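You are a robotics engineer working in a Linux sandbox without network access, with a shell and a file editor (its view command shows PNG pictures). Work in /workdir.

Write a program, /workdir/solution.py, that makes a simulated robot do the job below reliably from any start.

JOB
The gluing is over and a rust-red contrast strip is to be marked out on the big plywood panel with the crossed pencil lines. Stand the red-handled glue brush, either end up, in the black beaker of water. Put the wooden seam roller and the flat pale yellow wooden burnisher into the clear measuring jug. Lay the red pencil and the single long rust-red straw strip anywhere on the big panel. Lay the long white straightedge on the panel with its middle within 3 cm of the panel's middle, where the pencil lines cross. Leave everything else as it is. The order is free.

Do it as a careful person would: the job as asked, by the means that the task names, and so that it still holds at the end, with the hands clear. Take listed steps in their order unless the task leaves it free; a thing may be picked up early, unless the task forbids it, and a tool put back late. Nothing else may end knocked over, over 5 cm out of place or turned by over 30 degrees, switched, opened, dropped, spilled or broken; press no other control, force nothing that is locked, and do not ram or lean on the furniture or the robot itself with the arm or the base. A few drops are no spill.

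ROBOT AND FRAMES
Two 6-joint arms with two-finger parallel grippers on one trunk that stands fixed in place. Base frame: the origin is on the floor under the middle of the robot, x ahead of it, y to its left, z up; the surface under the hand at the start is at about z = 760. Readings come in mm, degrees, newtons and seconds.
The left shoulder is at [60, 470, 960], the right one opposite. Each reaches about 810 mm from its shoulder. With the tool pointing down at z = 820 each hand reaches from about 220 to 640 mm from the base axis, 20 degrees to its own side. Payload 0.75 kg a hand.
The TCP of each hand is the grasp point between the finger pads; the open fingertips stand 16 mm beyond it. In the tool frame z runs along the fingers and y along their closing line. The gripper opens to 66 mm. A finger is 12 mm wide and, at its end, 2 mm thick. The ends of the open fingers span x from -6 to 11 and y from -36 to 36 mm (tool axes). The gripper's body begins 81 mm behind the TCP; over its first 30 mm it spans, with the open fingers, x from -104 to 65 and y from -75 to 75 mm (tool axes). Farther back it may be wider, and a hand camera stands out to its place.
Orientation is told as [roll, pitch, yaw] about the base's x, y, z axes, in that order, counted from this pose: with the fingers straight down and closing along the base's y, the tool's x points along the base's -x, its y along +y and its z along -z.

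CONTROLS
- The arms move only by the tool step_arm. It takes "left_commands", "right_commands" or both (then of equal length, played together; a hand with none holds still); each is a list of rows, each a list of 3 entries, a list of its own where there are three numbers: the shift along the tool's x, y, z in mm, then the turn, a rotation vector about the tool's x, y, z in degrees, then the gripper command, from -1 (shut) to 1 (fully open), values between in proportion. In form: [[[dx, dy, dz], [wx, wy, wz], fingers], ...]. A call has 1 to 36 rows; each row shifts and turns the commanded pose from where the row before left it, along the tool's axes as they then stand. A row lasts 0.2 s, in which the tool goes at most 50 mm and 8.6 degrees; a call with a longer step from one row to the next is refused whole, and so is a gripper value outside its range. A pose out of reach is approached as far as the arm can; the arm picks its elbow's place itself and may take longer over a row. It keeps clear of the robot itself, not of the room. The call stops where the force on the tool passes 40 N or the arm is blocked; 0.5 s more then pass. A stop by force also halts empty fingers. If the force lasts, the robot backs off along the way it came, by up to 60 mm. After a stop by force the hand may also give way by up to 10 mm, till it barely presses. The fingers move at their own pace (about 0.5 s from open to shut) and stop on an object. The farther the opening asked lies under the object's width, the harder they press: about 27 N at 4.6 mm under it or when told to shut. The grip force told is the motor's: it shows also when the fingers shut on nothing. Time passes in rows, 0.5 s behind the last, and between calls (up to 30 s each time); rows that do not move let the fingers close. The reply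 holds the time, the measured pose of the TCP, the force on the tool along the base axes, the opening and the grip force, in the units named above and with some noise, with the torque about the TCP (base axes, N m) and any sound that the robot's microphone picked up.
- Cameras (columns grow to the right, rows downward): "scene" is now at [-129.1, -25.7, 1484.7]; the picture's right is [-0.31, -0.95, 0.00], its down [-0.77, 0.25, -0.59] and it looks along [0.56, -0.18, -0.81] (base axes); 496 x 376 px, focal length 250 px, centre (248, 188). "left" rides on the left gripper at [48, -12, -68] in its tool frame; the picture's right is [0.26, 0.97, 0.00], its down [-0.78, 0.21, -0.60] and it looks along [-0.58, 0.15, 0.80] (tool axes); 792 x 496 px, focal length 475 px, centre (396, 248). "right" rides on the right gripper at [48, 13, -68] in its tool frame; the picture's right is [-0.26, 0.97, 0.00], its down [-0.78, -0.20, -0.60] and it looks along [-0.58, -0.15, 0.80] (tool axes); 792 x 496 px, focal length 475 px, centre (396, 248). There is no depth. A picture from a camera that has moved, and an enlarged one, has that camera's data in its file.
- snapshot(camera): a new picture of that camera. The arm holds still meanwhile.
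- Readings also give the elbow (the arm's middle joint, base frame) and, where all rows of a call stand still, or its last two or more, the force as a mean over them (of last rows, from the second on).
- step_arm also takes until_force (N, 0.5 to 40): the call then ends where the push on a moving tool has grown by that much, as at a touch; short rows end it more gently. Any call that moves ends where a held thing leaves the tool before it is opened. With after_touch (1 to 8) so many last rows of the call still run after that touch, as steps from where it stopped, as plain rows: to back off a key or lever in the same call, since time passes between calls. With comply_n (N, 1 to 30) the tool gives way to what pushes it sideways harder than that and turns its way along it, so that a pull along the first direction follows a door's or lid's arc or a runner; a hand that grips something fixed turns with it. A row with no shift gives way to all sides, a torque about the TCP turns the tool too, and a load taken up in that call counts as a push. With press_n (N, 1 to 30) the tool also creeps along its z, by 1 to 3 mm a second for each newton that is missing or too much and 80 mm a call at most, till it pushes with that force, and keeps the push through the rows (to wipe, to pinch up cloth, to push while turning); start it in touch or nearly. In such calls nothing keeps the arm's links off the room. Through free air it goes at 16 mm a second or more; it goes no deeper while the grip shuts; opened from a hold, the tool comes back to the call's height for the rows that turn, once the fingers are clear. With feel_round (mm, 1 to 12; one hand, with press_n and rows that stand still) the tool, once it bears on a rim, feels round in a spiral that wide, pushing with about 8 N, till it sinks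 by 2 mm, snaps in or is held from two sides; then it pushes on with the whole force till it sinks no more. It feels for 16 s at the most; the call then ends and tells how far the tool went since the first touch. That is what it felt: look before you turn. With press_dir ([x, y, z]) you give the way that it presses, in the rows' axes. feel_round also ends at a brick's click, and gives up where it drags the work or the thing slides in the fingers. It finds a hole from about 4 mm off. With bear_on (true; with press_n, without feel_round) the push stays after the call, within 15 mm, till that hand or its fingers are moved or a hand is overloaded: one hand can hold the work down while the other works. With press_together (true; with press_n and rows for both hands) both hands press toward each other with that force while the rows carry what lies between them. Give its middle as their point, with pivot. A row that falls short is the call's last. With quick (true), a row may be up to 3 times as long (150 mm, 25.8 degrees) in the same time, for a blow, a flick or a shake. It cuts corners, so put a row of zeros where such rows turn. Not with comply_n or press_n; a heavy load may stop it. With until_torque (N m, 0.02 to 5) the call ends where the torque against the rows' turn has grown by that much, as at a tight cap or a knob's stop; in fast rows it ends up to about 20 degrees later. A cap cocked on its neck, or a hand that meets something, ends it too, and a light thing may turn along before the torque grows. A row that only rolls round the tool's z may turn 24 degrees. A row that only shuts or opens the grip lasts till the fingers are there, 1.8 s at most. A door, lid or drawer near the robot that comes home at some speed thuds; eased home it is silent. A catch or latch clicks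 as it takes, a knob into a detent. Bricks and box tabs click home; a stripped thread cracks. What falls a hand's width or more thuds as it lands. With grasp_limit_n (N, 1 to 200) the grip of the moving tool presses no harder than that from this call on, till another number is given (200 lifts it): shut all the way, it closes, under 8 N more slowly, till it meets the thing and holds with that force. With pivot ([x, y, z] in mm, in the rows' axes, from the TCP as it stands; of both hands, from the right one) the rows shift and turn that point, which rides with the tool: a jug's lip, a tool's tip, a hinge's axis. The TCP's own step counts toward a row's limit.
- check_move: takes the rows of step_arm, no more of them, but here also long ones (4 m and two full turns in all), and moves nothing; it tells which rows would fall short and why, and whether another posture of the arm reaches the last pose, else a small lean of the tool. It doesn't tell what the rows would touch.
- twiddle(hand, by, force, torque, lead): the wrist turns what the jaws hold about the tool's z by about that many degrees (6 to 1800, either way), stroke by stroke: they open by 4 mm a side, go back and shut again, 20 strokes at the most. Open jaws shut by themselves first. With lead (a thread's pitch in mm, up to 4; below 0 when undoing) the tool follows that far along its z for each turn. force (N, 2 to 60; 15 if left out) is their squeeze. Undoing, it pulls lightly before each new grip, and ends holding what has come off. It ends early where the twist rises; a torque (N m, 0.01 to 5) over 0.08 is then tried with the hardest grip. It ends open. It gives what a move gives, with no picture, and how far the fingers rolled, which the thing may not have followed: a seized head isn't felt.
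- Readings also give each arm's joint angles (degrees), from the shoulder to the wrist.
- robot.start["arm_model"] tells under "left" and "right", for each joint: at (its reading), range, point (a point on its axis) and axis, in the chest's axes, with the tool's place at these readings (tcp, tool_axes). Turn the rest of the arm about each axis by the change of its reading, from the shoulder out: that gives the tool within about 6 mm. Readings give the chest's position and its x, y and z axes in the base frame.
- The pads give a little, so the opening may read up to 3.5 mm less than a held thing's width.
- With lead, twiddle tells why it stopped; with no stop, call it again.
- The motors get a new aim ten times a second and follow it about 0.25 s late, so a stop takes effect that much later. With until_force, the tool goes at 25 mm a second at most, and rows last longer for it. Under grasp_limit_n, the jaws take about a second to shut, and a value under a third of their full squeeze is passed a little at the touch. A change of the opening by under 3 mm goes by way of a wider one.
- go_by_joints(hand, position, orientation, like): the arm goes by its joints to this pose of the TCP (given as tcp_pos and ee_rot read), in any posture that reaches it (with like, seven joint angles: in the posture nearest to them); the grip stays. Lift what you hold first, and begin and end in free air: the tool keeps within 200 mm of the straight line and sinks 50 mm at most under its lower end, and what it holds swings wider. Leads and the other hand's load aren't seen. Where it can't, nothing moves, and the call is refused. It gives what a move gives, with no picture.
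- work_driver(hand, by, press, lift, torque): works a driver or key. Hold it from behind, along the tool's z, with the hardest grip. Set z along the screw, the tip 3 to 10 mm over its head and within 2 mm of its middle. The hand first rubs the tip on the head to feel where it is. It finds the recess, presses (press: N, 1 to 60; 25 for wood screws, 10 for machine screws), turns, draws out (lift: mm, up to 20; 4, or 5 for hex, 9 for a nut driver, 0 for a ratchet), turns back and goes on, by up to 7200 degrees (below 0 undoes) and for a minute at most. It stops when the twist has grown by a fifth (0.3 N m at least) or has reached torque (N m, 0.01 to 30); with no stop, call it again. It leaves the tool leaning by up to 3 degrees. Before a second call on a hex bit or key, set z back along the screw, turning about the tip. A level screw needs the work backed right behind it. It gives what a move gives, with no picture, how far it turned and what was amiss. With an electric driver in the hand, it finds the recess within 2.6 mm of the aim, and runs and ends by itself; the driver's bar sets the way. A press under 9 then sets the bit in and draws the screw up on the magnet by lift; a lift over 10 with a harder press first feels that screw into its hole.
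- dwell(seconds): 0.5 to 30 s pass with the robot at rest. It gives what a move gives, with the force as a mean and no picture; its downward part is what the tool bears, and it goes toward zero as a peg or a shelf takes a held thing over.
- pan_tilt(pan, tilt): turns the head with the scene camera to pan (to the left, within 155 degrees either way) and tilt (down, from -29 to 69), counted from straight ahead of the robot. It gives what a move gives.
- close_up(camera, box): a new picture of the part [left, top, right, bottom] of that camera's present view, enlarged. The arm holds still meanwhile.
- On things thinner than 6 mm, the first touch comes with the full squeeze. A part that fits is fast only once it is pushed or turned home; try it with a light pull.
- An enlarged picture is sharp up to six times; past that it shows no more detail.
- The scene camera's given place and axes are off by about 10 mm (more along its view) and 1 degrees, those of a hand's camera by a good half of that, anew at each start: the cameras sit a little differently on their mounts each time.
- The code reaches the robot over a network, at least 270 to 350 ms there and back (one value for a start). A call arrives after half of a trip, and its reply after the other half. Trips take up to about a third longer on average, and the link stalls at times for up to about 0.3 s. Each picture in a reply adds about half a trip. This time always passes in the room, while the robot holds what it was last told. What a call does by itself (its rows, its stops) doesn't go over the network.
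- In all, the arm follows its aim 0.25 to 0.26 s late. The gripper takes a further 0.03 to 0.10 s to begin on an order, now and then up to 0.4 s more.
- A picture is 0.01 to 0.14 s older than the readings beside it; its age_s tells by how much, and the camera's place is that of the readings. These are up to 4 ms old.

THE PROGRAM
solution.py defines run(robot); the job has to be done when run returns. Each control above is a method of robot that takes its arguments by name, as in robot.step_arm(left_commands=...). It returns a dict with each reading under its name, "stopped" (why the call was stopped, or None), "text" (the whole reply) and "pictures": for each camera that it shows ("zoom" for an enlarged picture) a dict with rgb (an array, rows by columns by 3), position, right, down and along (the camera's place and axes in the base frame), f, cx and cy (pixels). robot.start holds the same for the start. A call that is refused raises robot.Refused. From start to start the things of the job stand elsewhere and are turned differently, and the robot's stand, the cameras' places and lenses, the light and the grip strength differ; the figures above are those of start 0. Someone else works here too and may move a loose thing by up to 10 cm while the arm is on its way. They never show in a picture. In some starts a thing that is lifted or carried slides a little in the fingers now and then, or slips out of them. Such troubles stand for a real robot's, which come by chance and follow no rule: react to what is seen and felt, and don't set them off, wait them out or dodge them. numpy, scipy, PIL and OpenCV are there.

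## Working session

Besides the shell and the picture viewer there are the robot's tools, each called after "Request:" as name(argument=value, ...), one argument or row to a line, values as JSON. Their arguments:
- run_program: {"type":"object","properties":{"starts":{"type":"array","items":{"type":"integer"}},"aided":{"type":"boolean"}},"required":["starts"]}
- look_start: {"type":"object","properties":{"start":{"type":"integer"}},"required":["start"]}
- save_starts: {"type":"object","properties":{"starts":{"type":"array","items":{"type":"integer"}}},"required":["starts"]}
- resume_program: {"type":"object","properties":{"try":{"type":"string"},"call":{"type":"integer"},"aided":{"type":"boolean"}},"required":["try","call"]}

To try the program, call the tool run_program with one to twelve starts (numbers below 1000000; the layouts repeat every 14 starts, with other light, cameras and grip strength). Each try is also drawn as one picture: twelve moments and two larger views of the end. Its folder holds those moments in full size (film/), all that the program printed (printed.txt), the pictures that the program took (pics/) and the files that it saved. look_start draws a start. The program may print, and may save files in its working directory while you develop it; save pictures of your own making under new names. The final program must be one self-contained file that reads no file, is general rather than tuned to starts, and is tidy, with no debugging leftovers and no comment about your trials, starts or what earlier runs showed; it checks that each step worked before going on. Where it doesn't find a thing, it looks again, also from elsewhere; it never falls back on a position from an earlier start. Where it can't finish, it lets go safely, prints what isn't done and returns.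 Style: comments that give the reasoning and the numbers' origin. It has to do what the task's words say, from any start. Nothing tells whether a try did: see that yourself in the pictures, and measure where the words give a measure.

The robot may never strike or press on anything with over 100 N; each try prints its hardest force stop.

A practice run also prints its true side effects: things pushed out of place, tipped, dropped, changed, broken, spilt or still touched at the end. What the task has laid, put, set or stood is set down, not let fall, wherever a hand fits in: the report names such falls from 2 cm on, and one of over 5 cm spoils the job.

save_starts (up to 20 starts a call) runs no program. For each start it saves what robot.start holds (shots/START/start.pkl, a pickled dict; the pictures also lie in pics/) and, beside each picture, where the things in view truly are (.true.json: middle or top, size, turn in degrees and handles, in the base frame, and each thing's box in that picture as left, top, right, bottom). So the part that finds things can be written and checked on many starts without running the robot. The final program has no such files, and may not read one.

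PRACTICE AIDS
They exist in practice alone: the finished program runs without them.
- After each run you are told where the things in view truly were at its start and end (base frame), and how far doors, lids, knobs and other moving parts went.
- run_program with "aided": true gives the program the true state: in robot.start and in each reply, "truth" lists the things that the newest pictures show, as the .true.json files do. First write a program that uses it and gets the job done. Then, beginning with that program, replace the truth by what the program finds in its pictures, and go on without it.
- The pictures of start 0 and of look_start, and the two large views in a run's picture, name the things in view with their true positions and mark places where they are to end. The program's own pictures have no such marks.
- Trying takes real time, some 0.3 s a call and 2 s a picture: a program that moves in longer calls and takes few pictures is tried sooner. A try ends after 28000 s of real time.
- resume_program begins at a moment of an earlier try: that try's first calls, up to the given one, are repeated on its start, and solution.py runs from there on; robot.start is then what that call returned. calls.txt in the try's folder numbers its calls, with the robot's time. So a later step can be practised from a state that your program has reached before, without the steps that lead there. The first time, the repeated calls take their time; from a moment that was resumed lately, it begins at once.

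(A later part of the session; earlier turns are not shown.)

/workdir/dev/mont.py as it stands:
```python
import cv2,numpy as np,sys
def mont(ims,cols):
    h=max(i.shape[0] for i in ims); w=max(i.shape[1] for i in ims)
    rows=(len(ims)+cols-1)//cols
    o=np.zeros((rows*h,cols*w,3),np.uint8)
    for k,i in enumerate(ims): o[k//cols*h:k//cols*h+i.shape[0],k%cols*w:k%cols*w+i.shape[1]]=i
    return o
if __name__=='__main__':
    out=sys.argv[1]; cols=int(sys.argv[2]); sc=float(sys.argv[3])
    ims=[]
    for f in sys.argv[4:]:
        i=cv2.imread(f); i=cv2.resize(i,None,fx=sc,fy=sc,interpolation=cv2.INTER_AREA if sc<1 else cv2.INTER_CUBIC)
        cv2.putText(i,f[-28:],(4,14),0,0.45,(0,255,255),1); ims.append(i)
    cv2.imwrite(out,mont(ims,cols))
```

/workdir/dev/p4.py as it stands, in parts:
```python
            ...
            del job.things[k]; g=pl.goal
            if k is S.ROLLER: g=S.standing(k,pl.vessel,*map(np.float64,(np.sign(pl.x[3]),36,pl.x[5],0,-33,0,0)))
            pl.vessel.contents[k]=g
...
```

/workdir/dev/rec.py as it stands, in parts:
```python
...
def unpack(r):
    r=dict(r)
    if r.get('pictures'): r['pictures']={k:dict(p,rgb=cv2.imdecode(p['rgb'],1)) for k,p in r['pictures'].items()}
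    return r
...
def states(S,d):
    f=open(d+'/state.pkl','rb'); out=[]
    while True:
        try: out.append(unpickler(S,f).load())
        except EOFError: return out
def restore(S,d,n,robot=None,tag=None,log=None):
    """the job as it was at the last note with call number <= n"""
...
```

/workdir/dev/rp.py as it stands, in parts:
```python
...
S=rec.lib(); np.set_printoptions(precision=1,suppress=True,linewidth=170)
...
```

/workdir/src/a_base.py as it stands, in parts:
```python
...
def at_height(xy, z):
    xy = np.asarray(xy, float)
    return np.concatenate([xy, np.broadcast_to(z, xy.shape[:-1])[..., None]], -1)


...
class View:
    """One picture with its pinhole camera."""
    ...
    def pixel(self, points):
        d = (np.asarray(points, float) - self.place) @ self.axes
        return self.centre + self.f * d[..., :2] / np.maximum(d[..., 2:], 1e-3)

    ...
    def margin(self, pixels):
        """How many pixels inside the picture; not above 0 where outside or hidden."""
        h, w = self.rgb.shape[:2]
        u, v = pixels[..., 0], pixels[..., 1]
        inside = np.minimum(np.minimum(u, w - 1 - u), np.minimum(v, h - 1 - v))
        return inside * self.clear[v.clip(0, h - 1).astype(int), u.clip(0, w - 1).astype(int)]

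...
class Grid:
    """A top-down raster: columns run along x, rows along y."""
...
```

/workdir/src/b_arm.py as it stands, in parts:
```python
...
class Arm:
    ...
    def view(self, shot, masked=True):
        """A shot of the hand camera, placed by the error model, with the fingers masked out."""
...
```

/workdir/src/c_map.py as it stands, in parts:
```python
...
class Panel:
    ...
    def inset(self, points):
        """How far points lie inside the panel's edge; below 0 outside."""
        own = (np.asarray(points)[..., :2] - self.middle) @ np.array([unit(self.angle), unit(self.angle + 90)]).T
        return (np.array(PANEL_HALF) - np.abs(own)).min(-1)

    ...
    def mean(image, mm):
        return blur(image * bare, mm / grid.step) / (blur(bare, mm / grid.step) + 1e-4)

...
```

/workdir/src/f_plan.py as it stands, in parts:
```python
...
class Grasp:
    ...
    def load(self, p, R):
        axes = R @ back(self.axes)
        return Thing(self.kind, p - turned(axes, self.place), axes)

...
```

View /workdir/view/a.png

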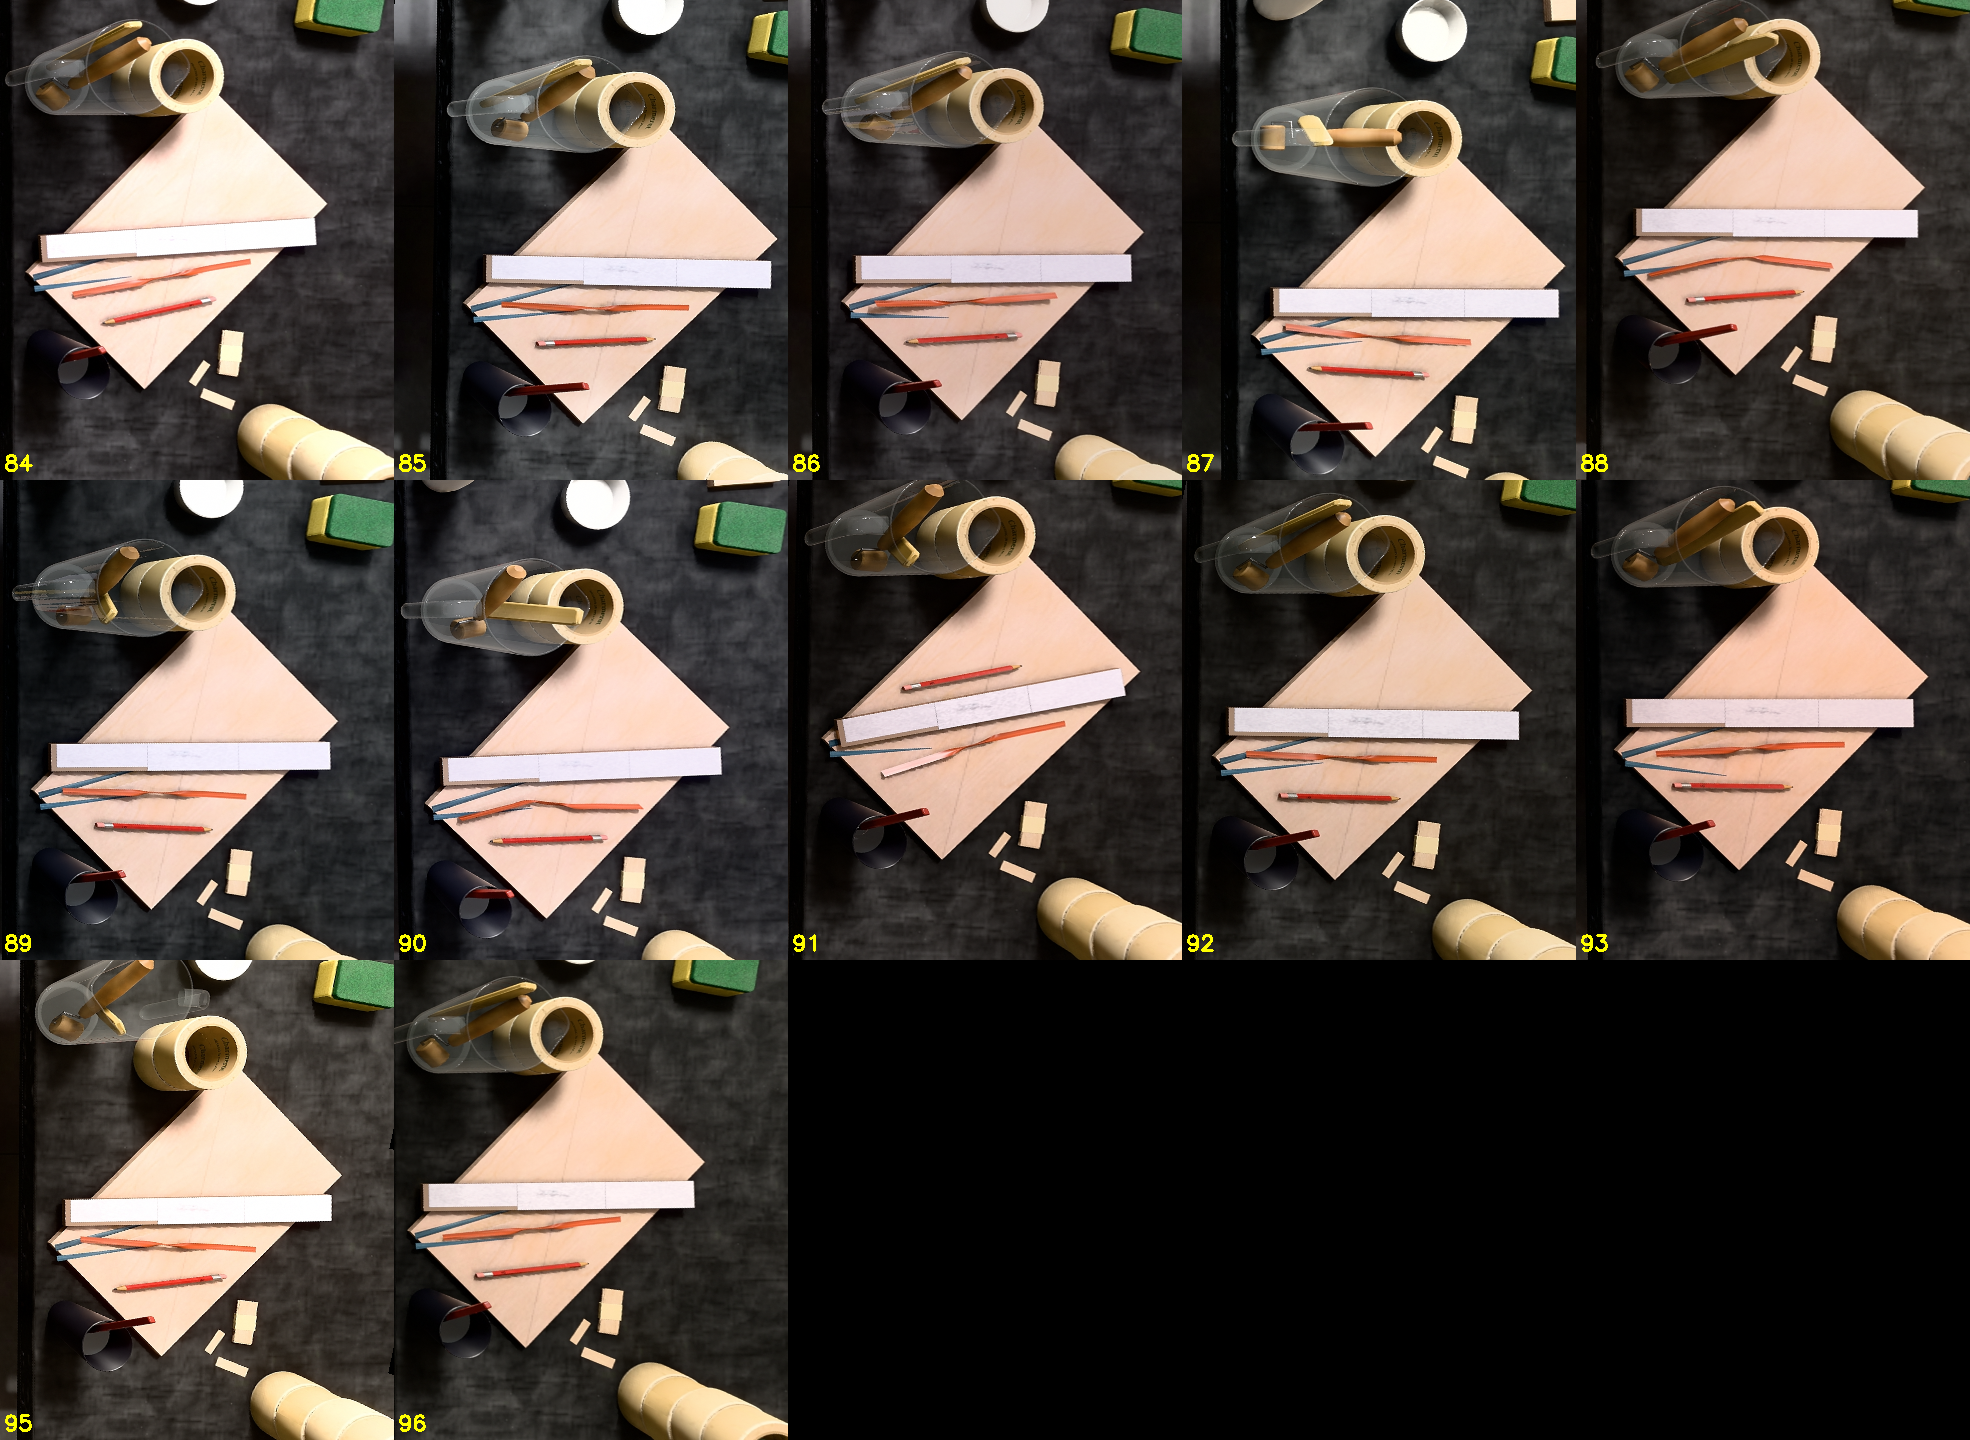

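```bash
cd /workdir/dev; sed -n '/^class View/,/^class Grid/p' ../src/a_base.py; sed -n '/^class Panel/,$p' ../src/c_map.py | head -120; sed -n 48,80p ../src/c_map.py
```

```text
class View:
    """One picture with its pinhole camera."""

    def __init__(self, picture, place=None, axes=None):
        self.picture = picture
        self.rgb = picture['rgb']
        self.f = picture['f']
        self.centre = np.array([picture['cx'], picture['cy']]) - 0.5
        self.place = np.array(picture['position'], float) if place is None else place
        if axes is None:
            told = np.array([picture['right'], picture['down'], picture['along']]).T
            axes = Rotation.from_matrix(told).as_matrix()
        self.axes = axes
        self.clear = np.ones(self.rgb.shape[:2], np.uint8)
        self.tints = None

    def pixel(self, points):
        d = (np.asarray(points, float) - self.place) @ self.axes
        return self.centre + self.f * d[..., :2] / np.maximum(d[..., 2:], 1e-3)

    def ray(self, pixels):
        u = (np.asarray(pixels, float) - self.centre) / self.f
        return np.concatenate([u, np.ones_like(u[..., :1])], -1) @ self.axes.T

    def margin(self, pixels):
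        """How many pixels inside the picture; not above 0 where outside or hidden."""
        h, w = self.rgb.shape[:2]
        u, v = pixels[..., 0], pixels[..., 1]
        inside = np.minimum(np.minimum(u, w - 1 - u), np.minimum(v, h - 1 - v))
        return inside * self.clear[v.clip(0, h - 1).astype(int), u.clip(0, w - 1).astype(int)]

    def outline(self, points):
        return cv2.convexHull(np.rint(self.pixel(points.reshape(-1, 3)).clip(-9999, 9999)).astype(np.int32))

    def hide(self, points):
        """Leaves out the part of the picture that a convex body with these corners covers."""
        cv2.fillConvexPoly(self.clear, self.outline(points), 0)


def along_ray(origin, direction, z):
    return origin + direction * ((z - origin[2]) / direction[..., 2])[..., None]


def sample(image, pixels):
    """Bilinear values at an array of pixels with at least two leading axes."""
    flat = np.clip(pixels, -9, 9999).astype(np.float32).reshape(len(pixels), -1, 2)
    values = cv2.remap(image, flat, None, cv2.INTER_LINEAR, borderMode=cv2.BORDER_REPLICATE)
    return values.reshape(pixels.shape[:-1] + image.shape[2:])


def blur(image, sigma):
    return cv2.GaussianBlur(image.astype(np.float32), (0, 0), sigma)


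def grow(mask, radius):
    size = 2 * int(round(radius)) + 1
    return cv2.dilate(mask.astype(np.uint8), cv2.getStructuringElement(cv2.MORPH_ELLIPSE, (size, size))) > 0


class Grid:
class Panel:
    def __init__(self, middle, angle):
        self.middle, self.angle = middle, angle

    def inset(self, points):
        """How far points lie inside the panel's edge; below 0 outside."""
        own = (np.asarray(points)[..., :2] - self.middle) @ np.array([unit(self.angle), unit(self.angle + 90)]).T
        return (np.array(PANEL_HALF) - np.abs(own)).min(-1)

    def floor(self, points):
        return np.where(self.inset(points) > 0, PANEL, TABLE)


def panel_edges(views, middle, angle, reach):
    """Rays through the panel's top edge, where bare wood gives way to the dark bench, and their sides."""
    rays, sides = [], []
    across = np.arange(-reach, reach, 0.25)
    for side in range(4):
        out, along = unit(angle + 90 * side), unit(angle + 90 * side + 90)
        stations = np.arange(12 - PANEL_HALF[1 - side % 2], PANEL_HALF[1 - side % 2] - 11, 6)
        points = at_height(middle + out * (PANEL_HALF[side % 2] + across[:, None])
                           + along * stations[:, None, None], PANEL)
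        for view in views:
            pixels = view.pixel(points)
            colours = sample(view.rgb.astype(np.float32), pixels)
            for i in np.nonzero((view.margin(pixels) > 2).all(1))[0]:
                level = colours[i].mean(1)
                wood = np.median(level[:12])
                r, _, b = colours[i, :12].mean(0)
                if wood < 120 or level[:12].std() > 6 or level[-8:].mean() > 0.45 * wood or not 0.6 < b / r < 0.93:
                    continue
                # The first fall in brightness is the top edge; the plywood's side may follow it.
                near = np.abs(np.arange(len(level)) - np.argmax(level < 0.86 * wood)) <= 6
                weight = np.clip(-np.gradient(level), 0, None) ** 2 * near
                rays.append(weight @ points[i] / weight.sum() - view.place)
                sides.append(side)
    return np.array(rays), np.array(sides, int)


def bench_grain(grid, views):
    """The dark bench top's mottling at unit contrast, and where it is to be seen."""
    rgb, seen = grid.drape(views, TABLE, [blur(v.rgb, 1.1) for v in views])
    bare = seen & ~grow((np.ptp(rgb, axis=2) > 22) | (rgb.mean(2) > 115), 5 / grid.step)
    # Seen at less than 30 degrees the mottling is too smeared to match.
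    bare &= length(grid.xy - views[0].place[:2]) < 1.8 * (views[0].place[2] - TABLE)

    def mean(image, mm):
        return blur(image * bare, mm / grid.step) / (blur(bare, mm / grid.step) + 1e-4)

    level = np.log(rgb.mean(2) + 4)
    detail = mean(level, 1.5) - mean(level, 12)
    return (detail / np.sqrt(mean(detail ** 2, 18) + 1e-5) * bare).astype(np.float32), bare


class Calibration:
    """Fits the arm's error model so that the hand camera sees the bench as the map has it."""

    # TCP, then the arguments of pointing(). These poses bend every joint both ways and show
    # the bench from all sides; the fingertips stay over 220 mm above it.
    POSES = [((330, -520, 1050), 0, 0, 0), ((520, -350, 1010), -80, 25, 60), ((470, -200, 1020), -25, 25, -10),
             ((410, -130, 1030), 25, 0, 0), ((340, -30, 1040), 55, 10, 100), ((450, -40, 1010), 140, 25, 60),
             ((300, -230, 1060), 95, 0, 0), ((520, -430, 1010), 150, 10, 0), ((400, -580, 1010), 75, 20, -60),
             ((300, -330, 1010), -15, 20, 130), ((330, -420, 1000), -60, 0, 0)]

    def __init__(self, arm, views):
        self.arm = arm
        self.grid = Grid(np.array(BENCH_LOW) - 100, np.array(BENCH_HIGH) + 100, 2)
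        self.grain, self.bare = bench_grain(self.grid, views)
        self.shots, self.pairs = [], []

    def match(self, shot, half, reach):
        """Pixels of a shot, and the places on the map where their patches of bench lie."""
        view = self.arm.view(shot)
        grain, bare = bench_grain(self.grid, [view])
        seen, found = [], []
        edge = half + reach
        for y in range(edge, self.grid.shape[0] - edge, 12):
            for x in range(edge, self.grid.shape[1] - edge, 12):
                patch = np.s_[y - half:y + half + 1, x - half:x + half + 1]
                if not bare[y, x] or bare[patch].mean() < 0.6 or self.bare[patch].mean() < 0.4:
                    continue
                score = cv2.matchTemplate(self.grain[y - edge:y + edge + 1, x - edge:x + edge + 1],
                                          grain[patch], cv2.TM_CCORR_NORMED)
                _, peak, _, (i, j) = cv2.minMaxLoc(score)
                if peak < 0.35 or not (0 < i < 2 * reach and 0 < j < 2 * reach):
                    continue
                fine = [(a - c) / (2 * (a - 2 * b + c) - 1e-9) for a, b, c in (score[j, i - 1:i + 2], score[j - 1:j + 2, i])]
                middle = np.argwhere(bare[patch]).mean(0)[::-1] + [x - half, y - half]
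                seen.append(middle)
                found.append(middle + [i - reach, j - reach] + fine)
        if len(seen) < 10:
            return None
        seen, found = self.grid.place(seen), self.grid.place(found)
        # True matches all agree on one mapping of the plane.
        agree = cv2.findHomography(seen, found, cv2.RANSAC, 3.0 if reach > 10 else 1.5)[1]
        if agree is None or agree.sum() < 10:
            return None
        agree = agree[:, 0] > 0
        return shot[1], view.ray(view.pixel(at_height(seen[agree], TABLE))) @ view.axes, found[agree]

    def misses(self, errors, pair):
        q, rays, found = pair
        place, axes = self.arm.camera_pose(q, errors)
        return along_ray(place, rays @ axes.T, TABLE)[:, :2] - found

    def fit(self, scale):
        """Returns how many shots the model explains to 1.5 mm."""
        def misfit(errors):
            # The patches of one shot overlap and share its errors, so a shot counts as about 20 of them.
            each = [self.misses(errors, pair).ravel() * min(1, np.sqrt(20 / len(pair[2]))) for pair in self.pairs]
            return np.concatenate(each + [0.5 * errors / Arm.SPREAD])

        self.arm.errors = least_squares(misfit, self.arm.errors, loss='cauchy', f_scale=scale).x
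        return sum(np.median(length(self.misses(self.arm.errors, pair))) < 1.5 for pair in self.pairs)

    def solve(self):
        # The first search covers the 6 degrees that the hand may be off; later ones only refine.
        for half, reach, scale in ((22, 26, 5.0), (20, 12, 2.0), (16, 4, 0.7)):
            self.pairs = [pair for pair in (self.match(shot, half, reach) for shot in self.shots) if pair]
            good = self.fit(scale) if self.pairs else 0
        for reach in (30, 18, 10, 8):
            rays, sides = panel_edges([self.view(v.picture) for v in views], x[:2], x[2], reach)
            if np.bincount(sides, minlength=4).min() < (3 if reach < 15 else 0) or len(sides) < 40:
                return None
            if levelling:
                origin, rays, spread = View(self.whole).place, rays @ self.tilt, [20, 2, 2] if reach < 15 else [3, 0.2, 0.2]
            else:
                origin, spread = views[0].place, 0.001

            def misfit(x):
                edge = along_ray(origin + x[3] * UP, rays @ turn([x[4], x[5], 0]).T, PANEL)[:, :2]
                out = ((edge - x[:2]) * unit(x[2] + 90 * sides)).sum(1) - np.take(PANEL_HALF, sides % 2)
                return np.r_[out, x[3:] / spread]

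            x = least_squares(misfit, x, loss='soft_l1', f_scale=0.5).x
            if levelling:
                self.rise, self.tilt = x[3], turn([x[4], x[5], 0])
        return Panel(x[:2], x[2])


class Panel:
    def __init__(self, middle, angle):
        self.middle, self.angle = middle, angle

    def inset(self, points):
        """How far points lie inside the panel's edge; below 0 outside."""
        own = (np.asarray(points)[..., :2] - self.middle) @ np.array([unit(self.angle), unit(self.angle + 90)]).T
        return (np.array(PANEL_HALF) - np.abs(own)).min(-1)

    def floor(self, points):
        return np.where(self.inset(points) > 0, PANEL, TABLE)
```

```bash
cd /workdir/dev; cat > col.py <<'E'
import sys,glob; sys.path.insert(0,'/workdir/dev')
from rp import *
def med(views,P):
    out=[]
    for v in views:
        px=v.pixel(P); ok=v.margin(px)>4
        if ok.any(): out.append(v.rgb[tuple(np.rint(px[ok]).astype(int).T[::-1])])
    return np.median(np.concatenate(out),0) if out else np.ones(3)
def f(c): return '%3d %.2f %.2f'%(c[0],c[1]/c[0],c[2]/c[0])
for d in sorted(glob.glob('/workdir/runs/019_start*')+glob.glob('/workdir/runs/02[02]_start*')):
    log=rec.load(d); sts=rec.states(S,d); n=next(s[0] for s in sts if s[1]=='plan'); job=rec.restore(S,d,n,tag='plan',log=log)
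    n0=sts[0][0]; views=[job.scene.view(rec.unpack(log[j][2])['pictures']['zoom']) for j in range(n0-5,n0+1)]
    g=S.Grid(S.BENCH_LOW,S.BENCH_HIGH,6); ins=job.panel.inset(g.xy); P=S.at_height(g.xy[ins>10],S.PANEL); B=S.at_height(g.xy[(ins<-20)&(ins>-200)&(g.xy[...,0]>350)],S.TABLE)
    st=job.things.get(S.STRAIGHTEDGE); W=st.at(np.arange(-150,150,3.),8,4) if st else P
    print(d[-2:],'scene ply',f(med(views,P)),'| bench',f(med(views,B)),'| white',f(med(views,W)),' || hand ply',f(med(job.hand_views,P)),'| bench',f(med(job.hand_views,B)),'| white',f(med(job.hand_views,W)),flush=True)
E
python col.py
```

```text
70 scene ply 242 0.85 0.75 | bench  49 0.92 0.86 | white 243 0.96 0.99  || hand ply 242 0.86 0.76 | bench  62 0.92 0.82 | white 245 0.97 0.97
71 scene ply 247 0.85 0.77 | bench  61 0.93 0.85 | white 250 0.96 1.02  || hand ply 223 0.86 0.76 | bench  45 0.91 0.76 | white 235 0.97 1.00
72 scene ply 254 0.86 0.78 | bench  61 0.93 0.90 | white 254 0.97 1.00  || hand ply 233 0.92 0.86 | bench  49 0.98 0.96 | white 233 1.03 1.09
73 scene ply 238 0.86 0.78 | bench  47 0.98 0.96 | white 236 0.97 1.03  || hand ply 247 0.89 0.83 | bench  65 1.00 0.98 | white 249 1.00 1.02
74 scene ply 227 0.85 0.77 | bench  36 1.00 1.00 | white 212 0.98 1.05  || hand ply 250 0.90 0.83 | bench  61 1.00 1.00 | white 234 1.00 1.07
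75 scene ply 241 0.80 0.71 | bench  47 0.85 0.81 | white 230 0.90 0.94  || hand ply 223 0.86 0.78 | bench  59 0.92 0.85 | white 224 0.95 0.99
76 scene ply 218 0.88 0.81 | bench  41 1.00 1.07 | white 210 0.99 1.06  || hand ply 239 0.85 0.79 | bench  54 0.96 1.02 | white 228 0.96 1.04
77 scene ply 239 0.85 0.77 | bench  40 0.95 0.95 | white 217 0.97 1.04  || hand ply 235 0.86 0.78 | bench  52 0.92 0.87 | white 227 0.96 1.00
78 scene ply 231 0.83 0.74 | bench  51 0.88 0.82 | white 232 0.94 0.97  || hand ply 226 0.87 0.80 | bench  56 0.93 0.86 | white 219 0.97 1.01
79 scene ply 229 0.83 0.69 | bench  39 0.90 0.72 | white 228 0.94 0.94  || hand ply 251 0.88 0.80 | bench  68 0.93 0.82 | white 255 1.00 1.00
80 scene ply 226 0.87 0.79 | bench  58 0.97 0.93 | white 223 0.98 1.03  || hand ply 254 0.84 0.75 | bench  56 0.89 0.82 | white 251 0.93 0.95
81 scene ply 255 0.87 0.78 | bench  58 0.93 0.86 | white 255 1.00 1.00  || hand ply 234 0.85 0.75 | bench  59 0.90 0.81 | white 235 0.94 0.94
82 scene ply 235 0.86 0.77 | bench  52 0.94 0.92 | white 233 0.97 1.01  || hand ply 245 0.85 0.77 | bench  52 0.92 0.88 | white 254 0.96 0.99
83 scene ply 224 0.83 0.74 | bench  37 0.92 0.86 | white 201 0.94 0.99  || hand ply 242 0.79 0.69 | bench  55 0.84 0.75 | white 219 0.88 0.90
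84 scene ply 255 0.93 0.85 | bench  54 0.93 0.91 | white 255 1.00 1.00  || hand ply 198 0.88 0.81 | bench  40 0.93 0.88 | white 211 0.99 1.04
85 scene ply 245 0.87 0.80 | bench  58 1.00 1.00 | white 242 0.99 1.04  || hand ply 243 0.89 0.81 | bench  46 1.00 1.00 | white 229 0.99 1.05
86 scene ply 226 0.84 0.76 | bench  44 0.91 0.91 | white 225 0.96 1.02  || hand ply 244 0.85 0.78 | bench  51 0.90 0.90 | white 249 0.96 1.02
87 scene ply 248 0.86 0.76 | bench  49 0.98 0.94 | white 243 0.97 1.01  || hand ply 240 0.88 0.82 | bench  48 0.98 1.00 | white 229 0.99 1.07
88 scene ply 242 0.83 0.74 | bench  49 0.90 0.80 | white 218 0.95 0.97  || hand ply 255 0.92 0.83 | bench  67 0.93 0.82 | white 254 1.00 1.00
89 scene ply 248 0.87 0.79 | bench  45 1.02 1.02 | white 230 0.98 1.05  || hand ply 235 0.90 0.83 | bench  53 1.04 1.04 | white 215 1.00 1.07
90 scene ply 252 0.86 0.79 | bench  52 0.98 1.02 | white 242 0.97 1.02  || hand ply 243 0.88 0.83 | bench  57 0.98 1.04 | white 244 0.98 1.04
91 scene ply 244 0.82 0.72 | bench  41 0.90 0.80 | white 236 0.94 0.98  || hand ply 243 0.88 0.79 | bench  62 0.94 0.85 | white 241 0.97 1.00
92 scene ply 230 0.84 0.72 | bench  38 0.92 0.82 | white 234 0.96 0.98  || hand ply 254 0.90 0.79 | bench  56 0.91 0.80 | white 254 1.00 1.00
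93 scene ply 242 0.79 0.67 | bench  39 0.92 0.85 | white 240 0.90 0.91  || hand ply 156 0.87 0.79 | bench  26 1.00 0.96 | white 149 0.99 1.05
95 scene ply 255 0.89 0.78 | bench  62 0.89 0.77 | white 255 1.00 1.00  || hand ply 254 0.87 0.78 | bench  61 0.90 0.80 | white 255 0.99 1.00
96 scene ply 248 0.83 0.71 | bench  44 0.95 0.84 | white 253 0.95 0.96  || hand ply 231 0.86 0.76 | bench  46 0.96 0.83 | white 233 0.97 0.97
```

Request:
save_starts(
  starts=[200,201,202,203,204,205,206,207,208,209,210,211,212,213,214,215,216,217,218,219],
)

```text
shots/200: start.pkl, pics/000_scene.true.json, pics/000_right.true.json, pics/000_left.true.json
shots/201: start.pkl, pics/000_scene.true.json, pics/000_right.true.json, pics/000_left.true.json
shots/202: start.pkl, pics/000_scene.true.json, pics/000_right.true.json, pics/000_left.true.json
shots/203: start.pkl, pics/000_scene.true.json, pics/000_right.true.json, pics/000_left.true.json
shots/204: start.pkl, pics/000_scene.true.json, pics/000_right.true.json, pics/000_left.true.json
shots/205: start.pkl, pics/000_scene.true.json, pics/000_right.true.json, pics/000_left.true.json
shots/206: start.pkl, pics/000_scene.true.json, pics/000_right.true.json, pics/000_left.true.json
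shots/207: start.pkl, pics/000_scene.true.json, pics/000_right.true.json, pics/000_left.true.json
shots/208: start.pkl, pics/000_scene.true.json, pics/000_right.true.json, pics/000_left.true.json
shots/209: start.pkl, pics/000_scene.true.json, pics/000_right.true.json, pics/000_left.true.json
shots/210: start.pkl, pics/000_scene.true.json, pics/000_right.true.json, pics/000_left.true.json
shots/211: start.pkl, pics/000_scene.true.json, pics/000_right.true.json, pics/000_left.true.json
shots/212: start.pkl, pics/000_scene.true.json, pics/000_right.true.json, pics/000_left.true.json
shots/213: start.pkl, pics/000_scene.true.json, pics/000_right.true.json, pics/000_left.true.json
shots/214: start.pkl, pics/000_scene.true.json, pics/000_right.true.json, pics/000_left.true.json
shots/215: start.pkl, pics/000_scene.true.json, pics/000_right.true.json, pics/000_left.true.json
shots/216: start.pkl, pics/000_scene.true.json, pics/000_right.true.json, pics/000_left.true.json
shots/217: start.pkl, pics/000_scene.true.json, pics/000_right.true.json, pics/000_left.true.json
shots/218: start.pkl, pics/000_scene.true.json, pics/000_right.true.json, pics/000_left.true.json
shots/219: start.pkl, pics/000_scene.true.json, pics/000_right.true.json, pics/000_left.true.json
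```

Request:
save_starts(
  starts=[220,221,222,223,224,225,226,227,228,229,230,231,232,233,234,235,236,237,238,239],
)

```text
shots/220: start.pkl, pics/000_scene.true.json, pics/000_right.true.json, pics/000_left.true.json
shots/221: start.pkl, pics/000_scene.true.json, pics/000_right.true.json, pics/000_left.true.json
shots/222: start.pkl, pics/000_scene.true.json, pics/000_right.true.json, pics/000_left.true.json
shots/223: start.pkl, pics/000_scene.true.json, pics/000_right.true.json, pics/000_left.true.json
shots/224: start.pkl, pics/000_scene.true.json, pics/000_right.true.json, pics/000_left.true.json
shots/225: start.pkl, pics/000_scene.true.json, pics/000_right.true.json, pics/000_left.true.json
shots/226: start.pkl, pics/000_scene.true.json, pics/000_right.true.json, pics/000_left.true.json
shots/227: start.pkl, pics/000_scene.true.json, pics/000_right.true.json, pics/000_left.true.json
shots/228: start.pkl, pics/000_scene.true.json, pics/000_right.true.json, pics/000_left.true.json
shots/229: start.pkl, pics/000_scene.true.json, pics/000_right.true.json, pics/000_left.true.json
shots/230: start.pkl, pics/000_scene.true.json, pics/000_right.true.json, pics/000_left.true.json
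shots/231: start.pkl, pics/000_scene.true.json, pics/000_right.true.json, pics/000_left.true.json
shots/232: start.pkl, pics/000_scene.true.json, pics/000_right.true.json, pics/000_left.true.json
shots/233: start.pkl, pics/000_scene.true.json, pics/000_right.true.json, pics/000_left.true.json
shots/234: start.pkl, pics/000_scene.true.json, pics/000_right.true.json, pics/000_left.true.json
shots/235: start.pkl, pics/000_scene.true.json, pics/000_right.true.json, pics/000_left.true.json
shots/236: start.pkl, pics/000_scene.true.json, pics/000_right.true.json, pics/000_left.true.json
shots/237: start.pkl, pics/000_scene.true.json, pics/000_right.true.json, pics/000_left.true.json
shots/238: start.pkl, pics/000_scene.true.json, pics/000_right.true.json, pics/000_left.true.json
shots/239: start.pkl, pics/000_scene.true.json, pics/000_right.true.json, pics/000_left.true.json
```

```bash
cd /workdir; sed -n '/^class Grid/,/^def search/p' src/a_base.py; grep -n "BENCH_LOW.*=\|BENCH_EDGE.*=" src/a_base.py; sed -n '/def solve/,$p' src/c_map.py | tail -16; grep -n "View(" src/*.py
```

```text
class Grid:
    """A top-down raster: columns run along x, rows along y."""

    def __init__(self, low, high, step):
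        self.low, self.step = np.array(low, float), step
        nx, ny = np.ceil((np.array(high) - self.low) / step).astype(int)
        self.shape = (ny, nx)
        self.xy = np.stack(np.meshgrid(np.arange(nx), np.arange(ny)), -1) * step + self.low

    def cell(self, points):
        return (np.asarray(points)[..., :2] - self.low) / self.step

    def place(self, cells):
        return np.asarray(cells) * self.step + self.low

    def read(self, raster, points):
        c = np.rint(self.cell(points)).astype(int)
        return raster[c[..., 1].clip(0, self.shape[0] - 1), c[..., 0].clip(0, self.shape[1] - 1)]

    def drape(self, views, z, images=None):
        """The views (or images made of them) projected on the plane z and blended; and where seen."""
        total, weight = 0.0, np.zeros(self.shape, np.float32)
        points = at_height(self.xy, z)
        for view, image in zip(views, images or [v.rgb for v in views]):
            pixels = view.pixel(points)
            w = np.clip(view.margin(pixels) - 1, 0, None).astype(np.float32) ** 2
            total = total + sample(image, pixels).reshape(self.shape + (-1,)) * w[..., None]
            weight += w
        return total / np.maximum(weight, 1e-6)[..., None], weight > 0


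# What the right arm can work on, with room around it.
BENCH_LOW, BENCH_HIGH = (200, -780), (900, 280)
BENCH_EDGE = 265               # nearer than this the cameras see past the bench's front


def thin_out(points, spacing):
    return points[np.unique(np.floor(points / spacing), axis=0, return_index=True)[1]]


def ramp(value, zero, one):
    return np.clip((value - zero) / (one - zero), 0, 1)


def climb(score, start, spread, rounds=10, count=200):
    """Cross-entropy search for the best parameters; `score` rates a whole batch of them at once."""
    random = np.random.default_rng(0)
    mean, root = np.array(start, float), np.diag(np.array(spread, float))
    for _ in range(rounds):
        tries = mean + random.standard_normal((count, len(root))) @ root
        best = tries[np.argsort(-score(tries))[:count // 8]]
        mean, root = best.mean(0), (best - mean) / np.sqrt(len(best))
    return mean


def search(score, low, high, count=3000, restarts=4):
197:BENCH_LOW, BENCH_HIGH = (200, -780), (900, 280)
198:BENCH_EDGE = 265               # nearer than this the cameras see past the bench's front
    def solve(self):
        # The first search covers the 6 degrees that the hand may be off; later ones only refine.
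        for half, reach, scale in ((22, 26, 5.0), (20, 12, 2.0), (16, 4, 0.7)):
            self.pairs = [pair for pair in (self.match(shot, half, reach) for shot in self.shots) if pair]
            good = self.fit(scale) if self.pairs else 0
        return good

    def run(self):
        for shift in ((0, 0, 0), (-30, 25, 30)):       # a second round, from elsewhere, if need be
            for p, *orientation in self.POSES:
                self.arm.swing(self.arm.joints(np.add(p, shift), pointing(*orientation)))
                self.shots.append(self.arm.shoot())
            if self.solve() >= 6:
                return
        raise Setback('the hand camera could not be matched to the bench')

src/b_arm.py:101:        camera = View(robot.start['pictures']['right'])
src/b_arm.py:140:        view = View(picture, *self.camera_pose(q))
src/b_arm.py:157:        told = View(picture)
src/c_map.py:15:        told = View(picture)
src/c_map.py:16:        return View(picture, told.place + self.rise * UP, self.tilt @ told.axes)
src/c_map.py:53:                origin, rays, spread = View(self.whole).place, rays @ self.tilt, [20, 2, 2] if reach < 15 else [3, 0.2, 0.2]
```

```bash
cd /workdir/dev; cat > col2.py <<'E'
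import sys,glob,json; sys.path.insert(0,'/workdir/dev')
from rp import *
rows=[]
for d in sorted(glob.glob('/workdir/shots/*'),key=lambda d:int(d.split('/')[-1])):
    st=pickle.load(open(d+'/start.pkl','rb')); T=json.load(open(d+'/pics/000_scene.true.json')); T=T if isinstance(T,list) else T.get('things',T)
    pn=next((t for t in T if 'plywood' in t['name']),None)
    if pn is None: continue
    panel=S.Panel(np.array(pn['middle'][:2]),45.); g=S.Grid(S.BENCH_LOW,S.BENCH_HIGH,6); P=S.at_height(g.xy[panel.inset(g.xy)>25],S.PANEL); row=[int(d.split('/')[-1])]
    for cam in('scene','right'):
        v=S.View(st['pictures'][cam]); px=v.pixel(P); ok=v.margin(px)>2; c=v.rgb[tuple(np.rint(px[ok]).astype(int).T[::-1])].astype(float)
        c=c[c.mean(1)>100]; c=np.median(c,0) if len(c)>150 else np.full(3,np.nan); row+=[c[0],c[1]/c[0],c[2]/c[0]]
    rows.append(row)
R=np.array(rows); np.set_printoptions(precision=2); print(len(R))
for j,nm in enumerate(['scene r','g/r','b/r','hand r','g/r','b/r'],1):
    ok=~np.isnan(R[:,j]); o=np.argsort(R[ok,j]); print(nm,ok.sum(),[(int(R[ok][i,0]),round(R[ok][i,j],2)) for i in list(o[:5])+list(o[-3:])])
E
python col2.py
```

```text
Traceback (most recent call last):
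  File "/workdir/dev/col2.py", line 8, in <module>
    panel=S.Panel(np.array(pn['middle'][:2]),45.); g=S.Grid(S.BENCH_LOW,S.BENCH_HIGH,6); P=S.at_height(g.xy[panel.inset(g.xy)>25],S.PANEL); row=[int(d.split('/')[-1])]
                           ~~^^^^^^^^^^
KeyError: 'middle'
```

```bash
cd /workdir/dev; python - <<'E'
import json
T=json.load(open('/workdir/shots/200/pics/000_scene.true.json')); T=T if isinstance(T,list) else T.get('things',T); print([t for t in T if 'plywood' in t['name']])
E
sed -i "s/np.array(pn\['middle'\]\[:2\])/np.array(next(v for k,v in pn.items() if k in ('middle','top','position','pos','middle_mm'))[:2])/" col2.py; python col2.py
```

```text
[{'name': 'pencilled plywood panel', 'centre': [549.0, -151.0, 765.0], 'size': [250.0, 402.0, 9.0], 'yaw': 135.0, 'tilt': 0, 'foot_top_z': [760.0, 769.0], 'box': [182, 84, 301, 167]}]Traceback (most recent call last):
  File "/workdir/dev/col2.py", line 8, in <module>
    panel=S.Panel(np.array(next(v for k,v in pn.items() if k in ('middle','top','position','pos','middle_mm'))[:2]),45.); g=S.Grid(S.BENCH_LOW,S.BENCH_HIGH,6); P=S.at_height(g.xy[panel.inset(g.xy)>25],S.PANEL); row=[int(d.split('/')[-1])]
                           ~~~~^^^^^^^^^^^^^^^^^^^^^^^^^^^^^^^^^^^^^^^^^^^^^^^^^^^^^^^^^^^^^^^^^^^^^^^^^^^^^^^
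StopIteration
```

```bash
cd /workdir/dev; sed -i "s/('middle','top'/('centre','top'/" col2.py; python col2.py | sed 's/np.float64//g'
```

```text
61
scene r 61 [(208, (185.0)), (234, (197.0)), (215, (206.0)), (214, (212.0)), (224, (216.0)), (213, (255.0)), (229, (255.0)), (233, (255.0))]
g/r 61 [(4, (0.81)), (229, (0.82)), (239, (0.83)), (226, (0.83)), (208, (0.83)), (220, (0.93)), (227, (0.98)), (234, (1.03))]
b/r 61 [(4, (0.69)), (229, (0.71)), (226, (0.71)), (208, (0.74)), (238, (0.74)), (16, (0.87)), (227, (0.94)), (234, (1.04))]
hand r 61 [(1, (213.0)), (216, (215.0)), (230, (215.0)), (8, (216.0)), (200, (217.0)), (236, (255.0)), (235, (255.0)), (239, (255.0))]
g/r 61 [(207, (0.8)), (17, (0.81)), (4, (0.81)), (219, (0.82)), (224, (0.82)), (239, (0.94)), (203, (0.95)), (235, (0.95))]
b/r 61 [(207, (0.67)), (219, (0.69)), (17, (0.7)), (216, (0.7)), (4, (0.71)), (239, (0.88)), (235, (0.88)), (2, (0.9))]
```

```bash
cd /workdir/dev; python - <<'E'
import cv2,numpy as np
from mont import mont
ims=[]
for n in (208,234,227,215,229,220):
    im=cv2.imread(f'/workdir/shots/{n}/pics/000_scene.png'); cv2.putText(im,str(n),(4,366),0,.7,(0,255,255),2); ims.append(im)
cv2.imwrite('/workdir/view/a.png',mont(ims,3))
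E
```

```text
(no output)
```

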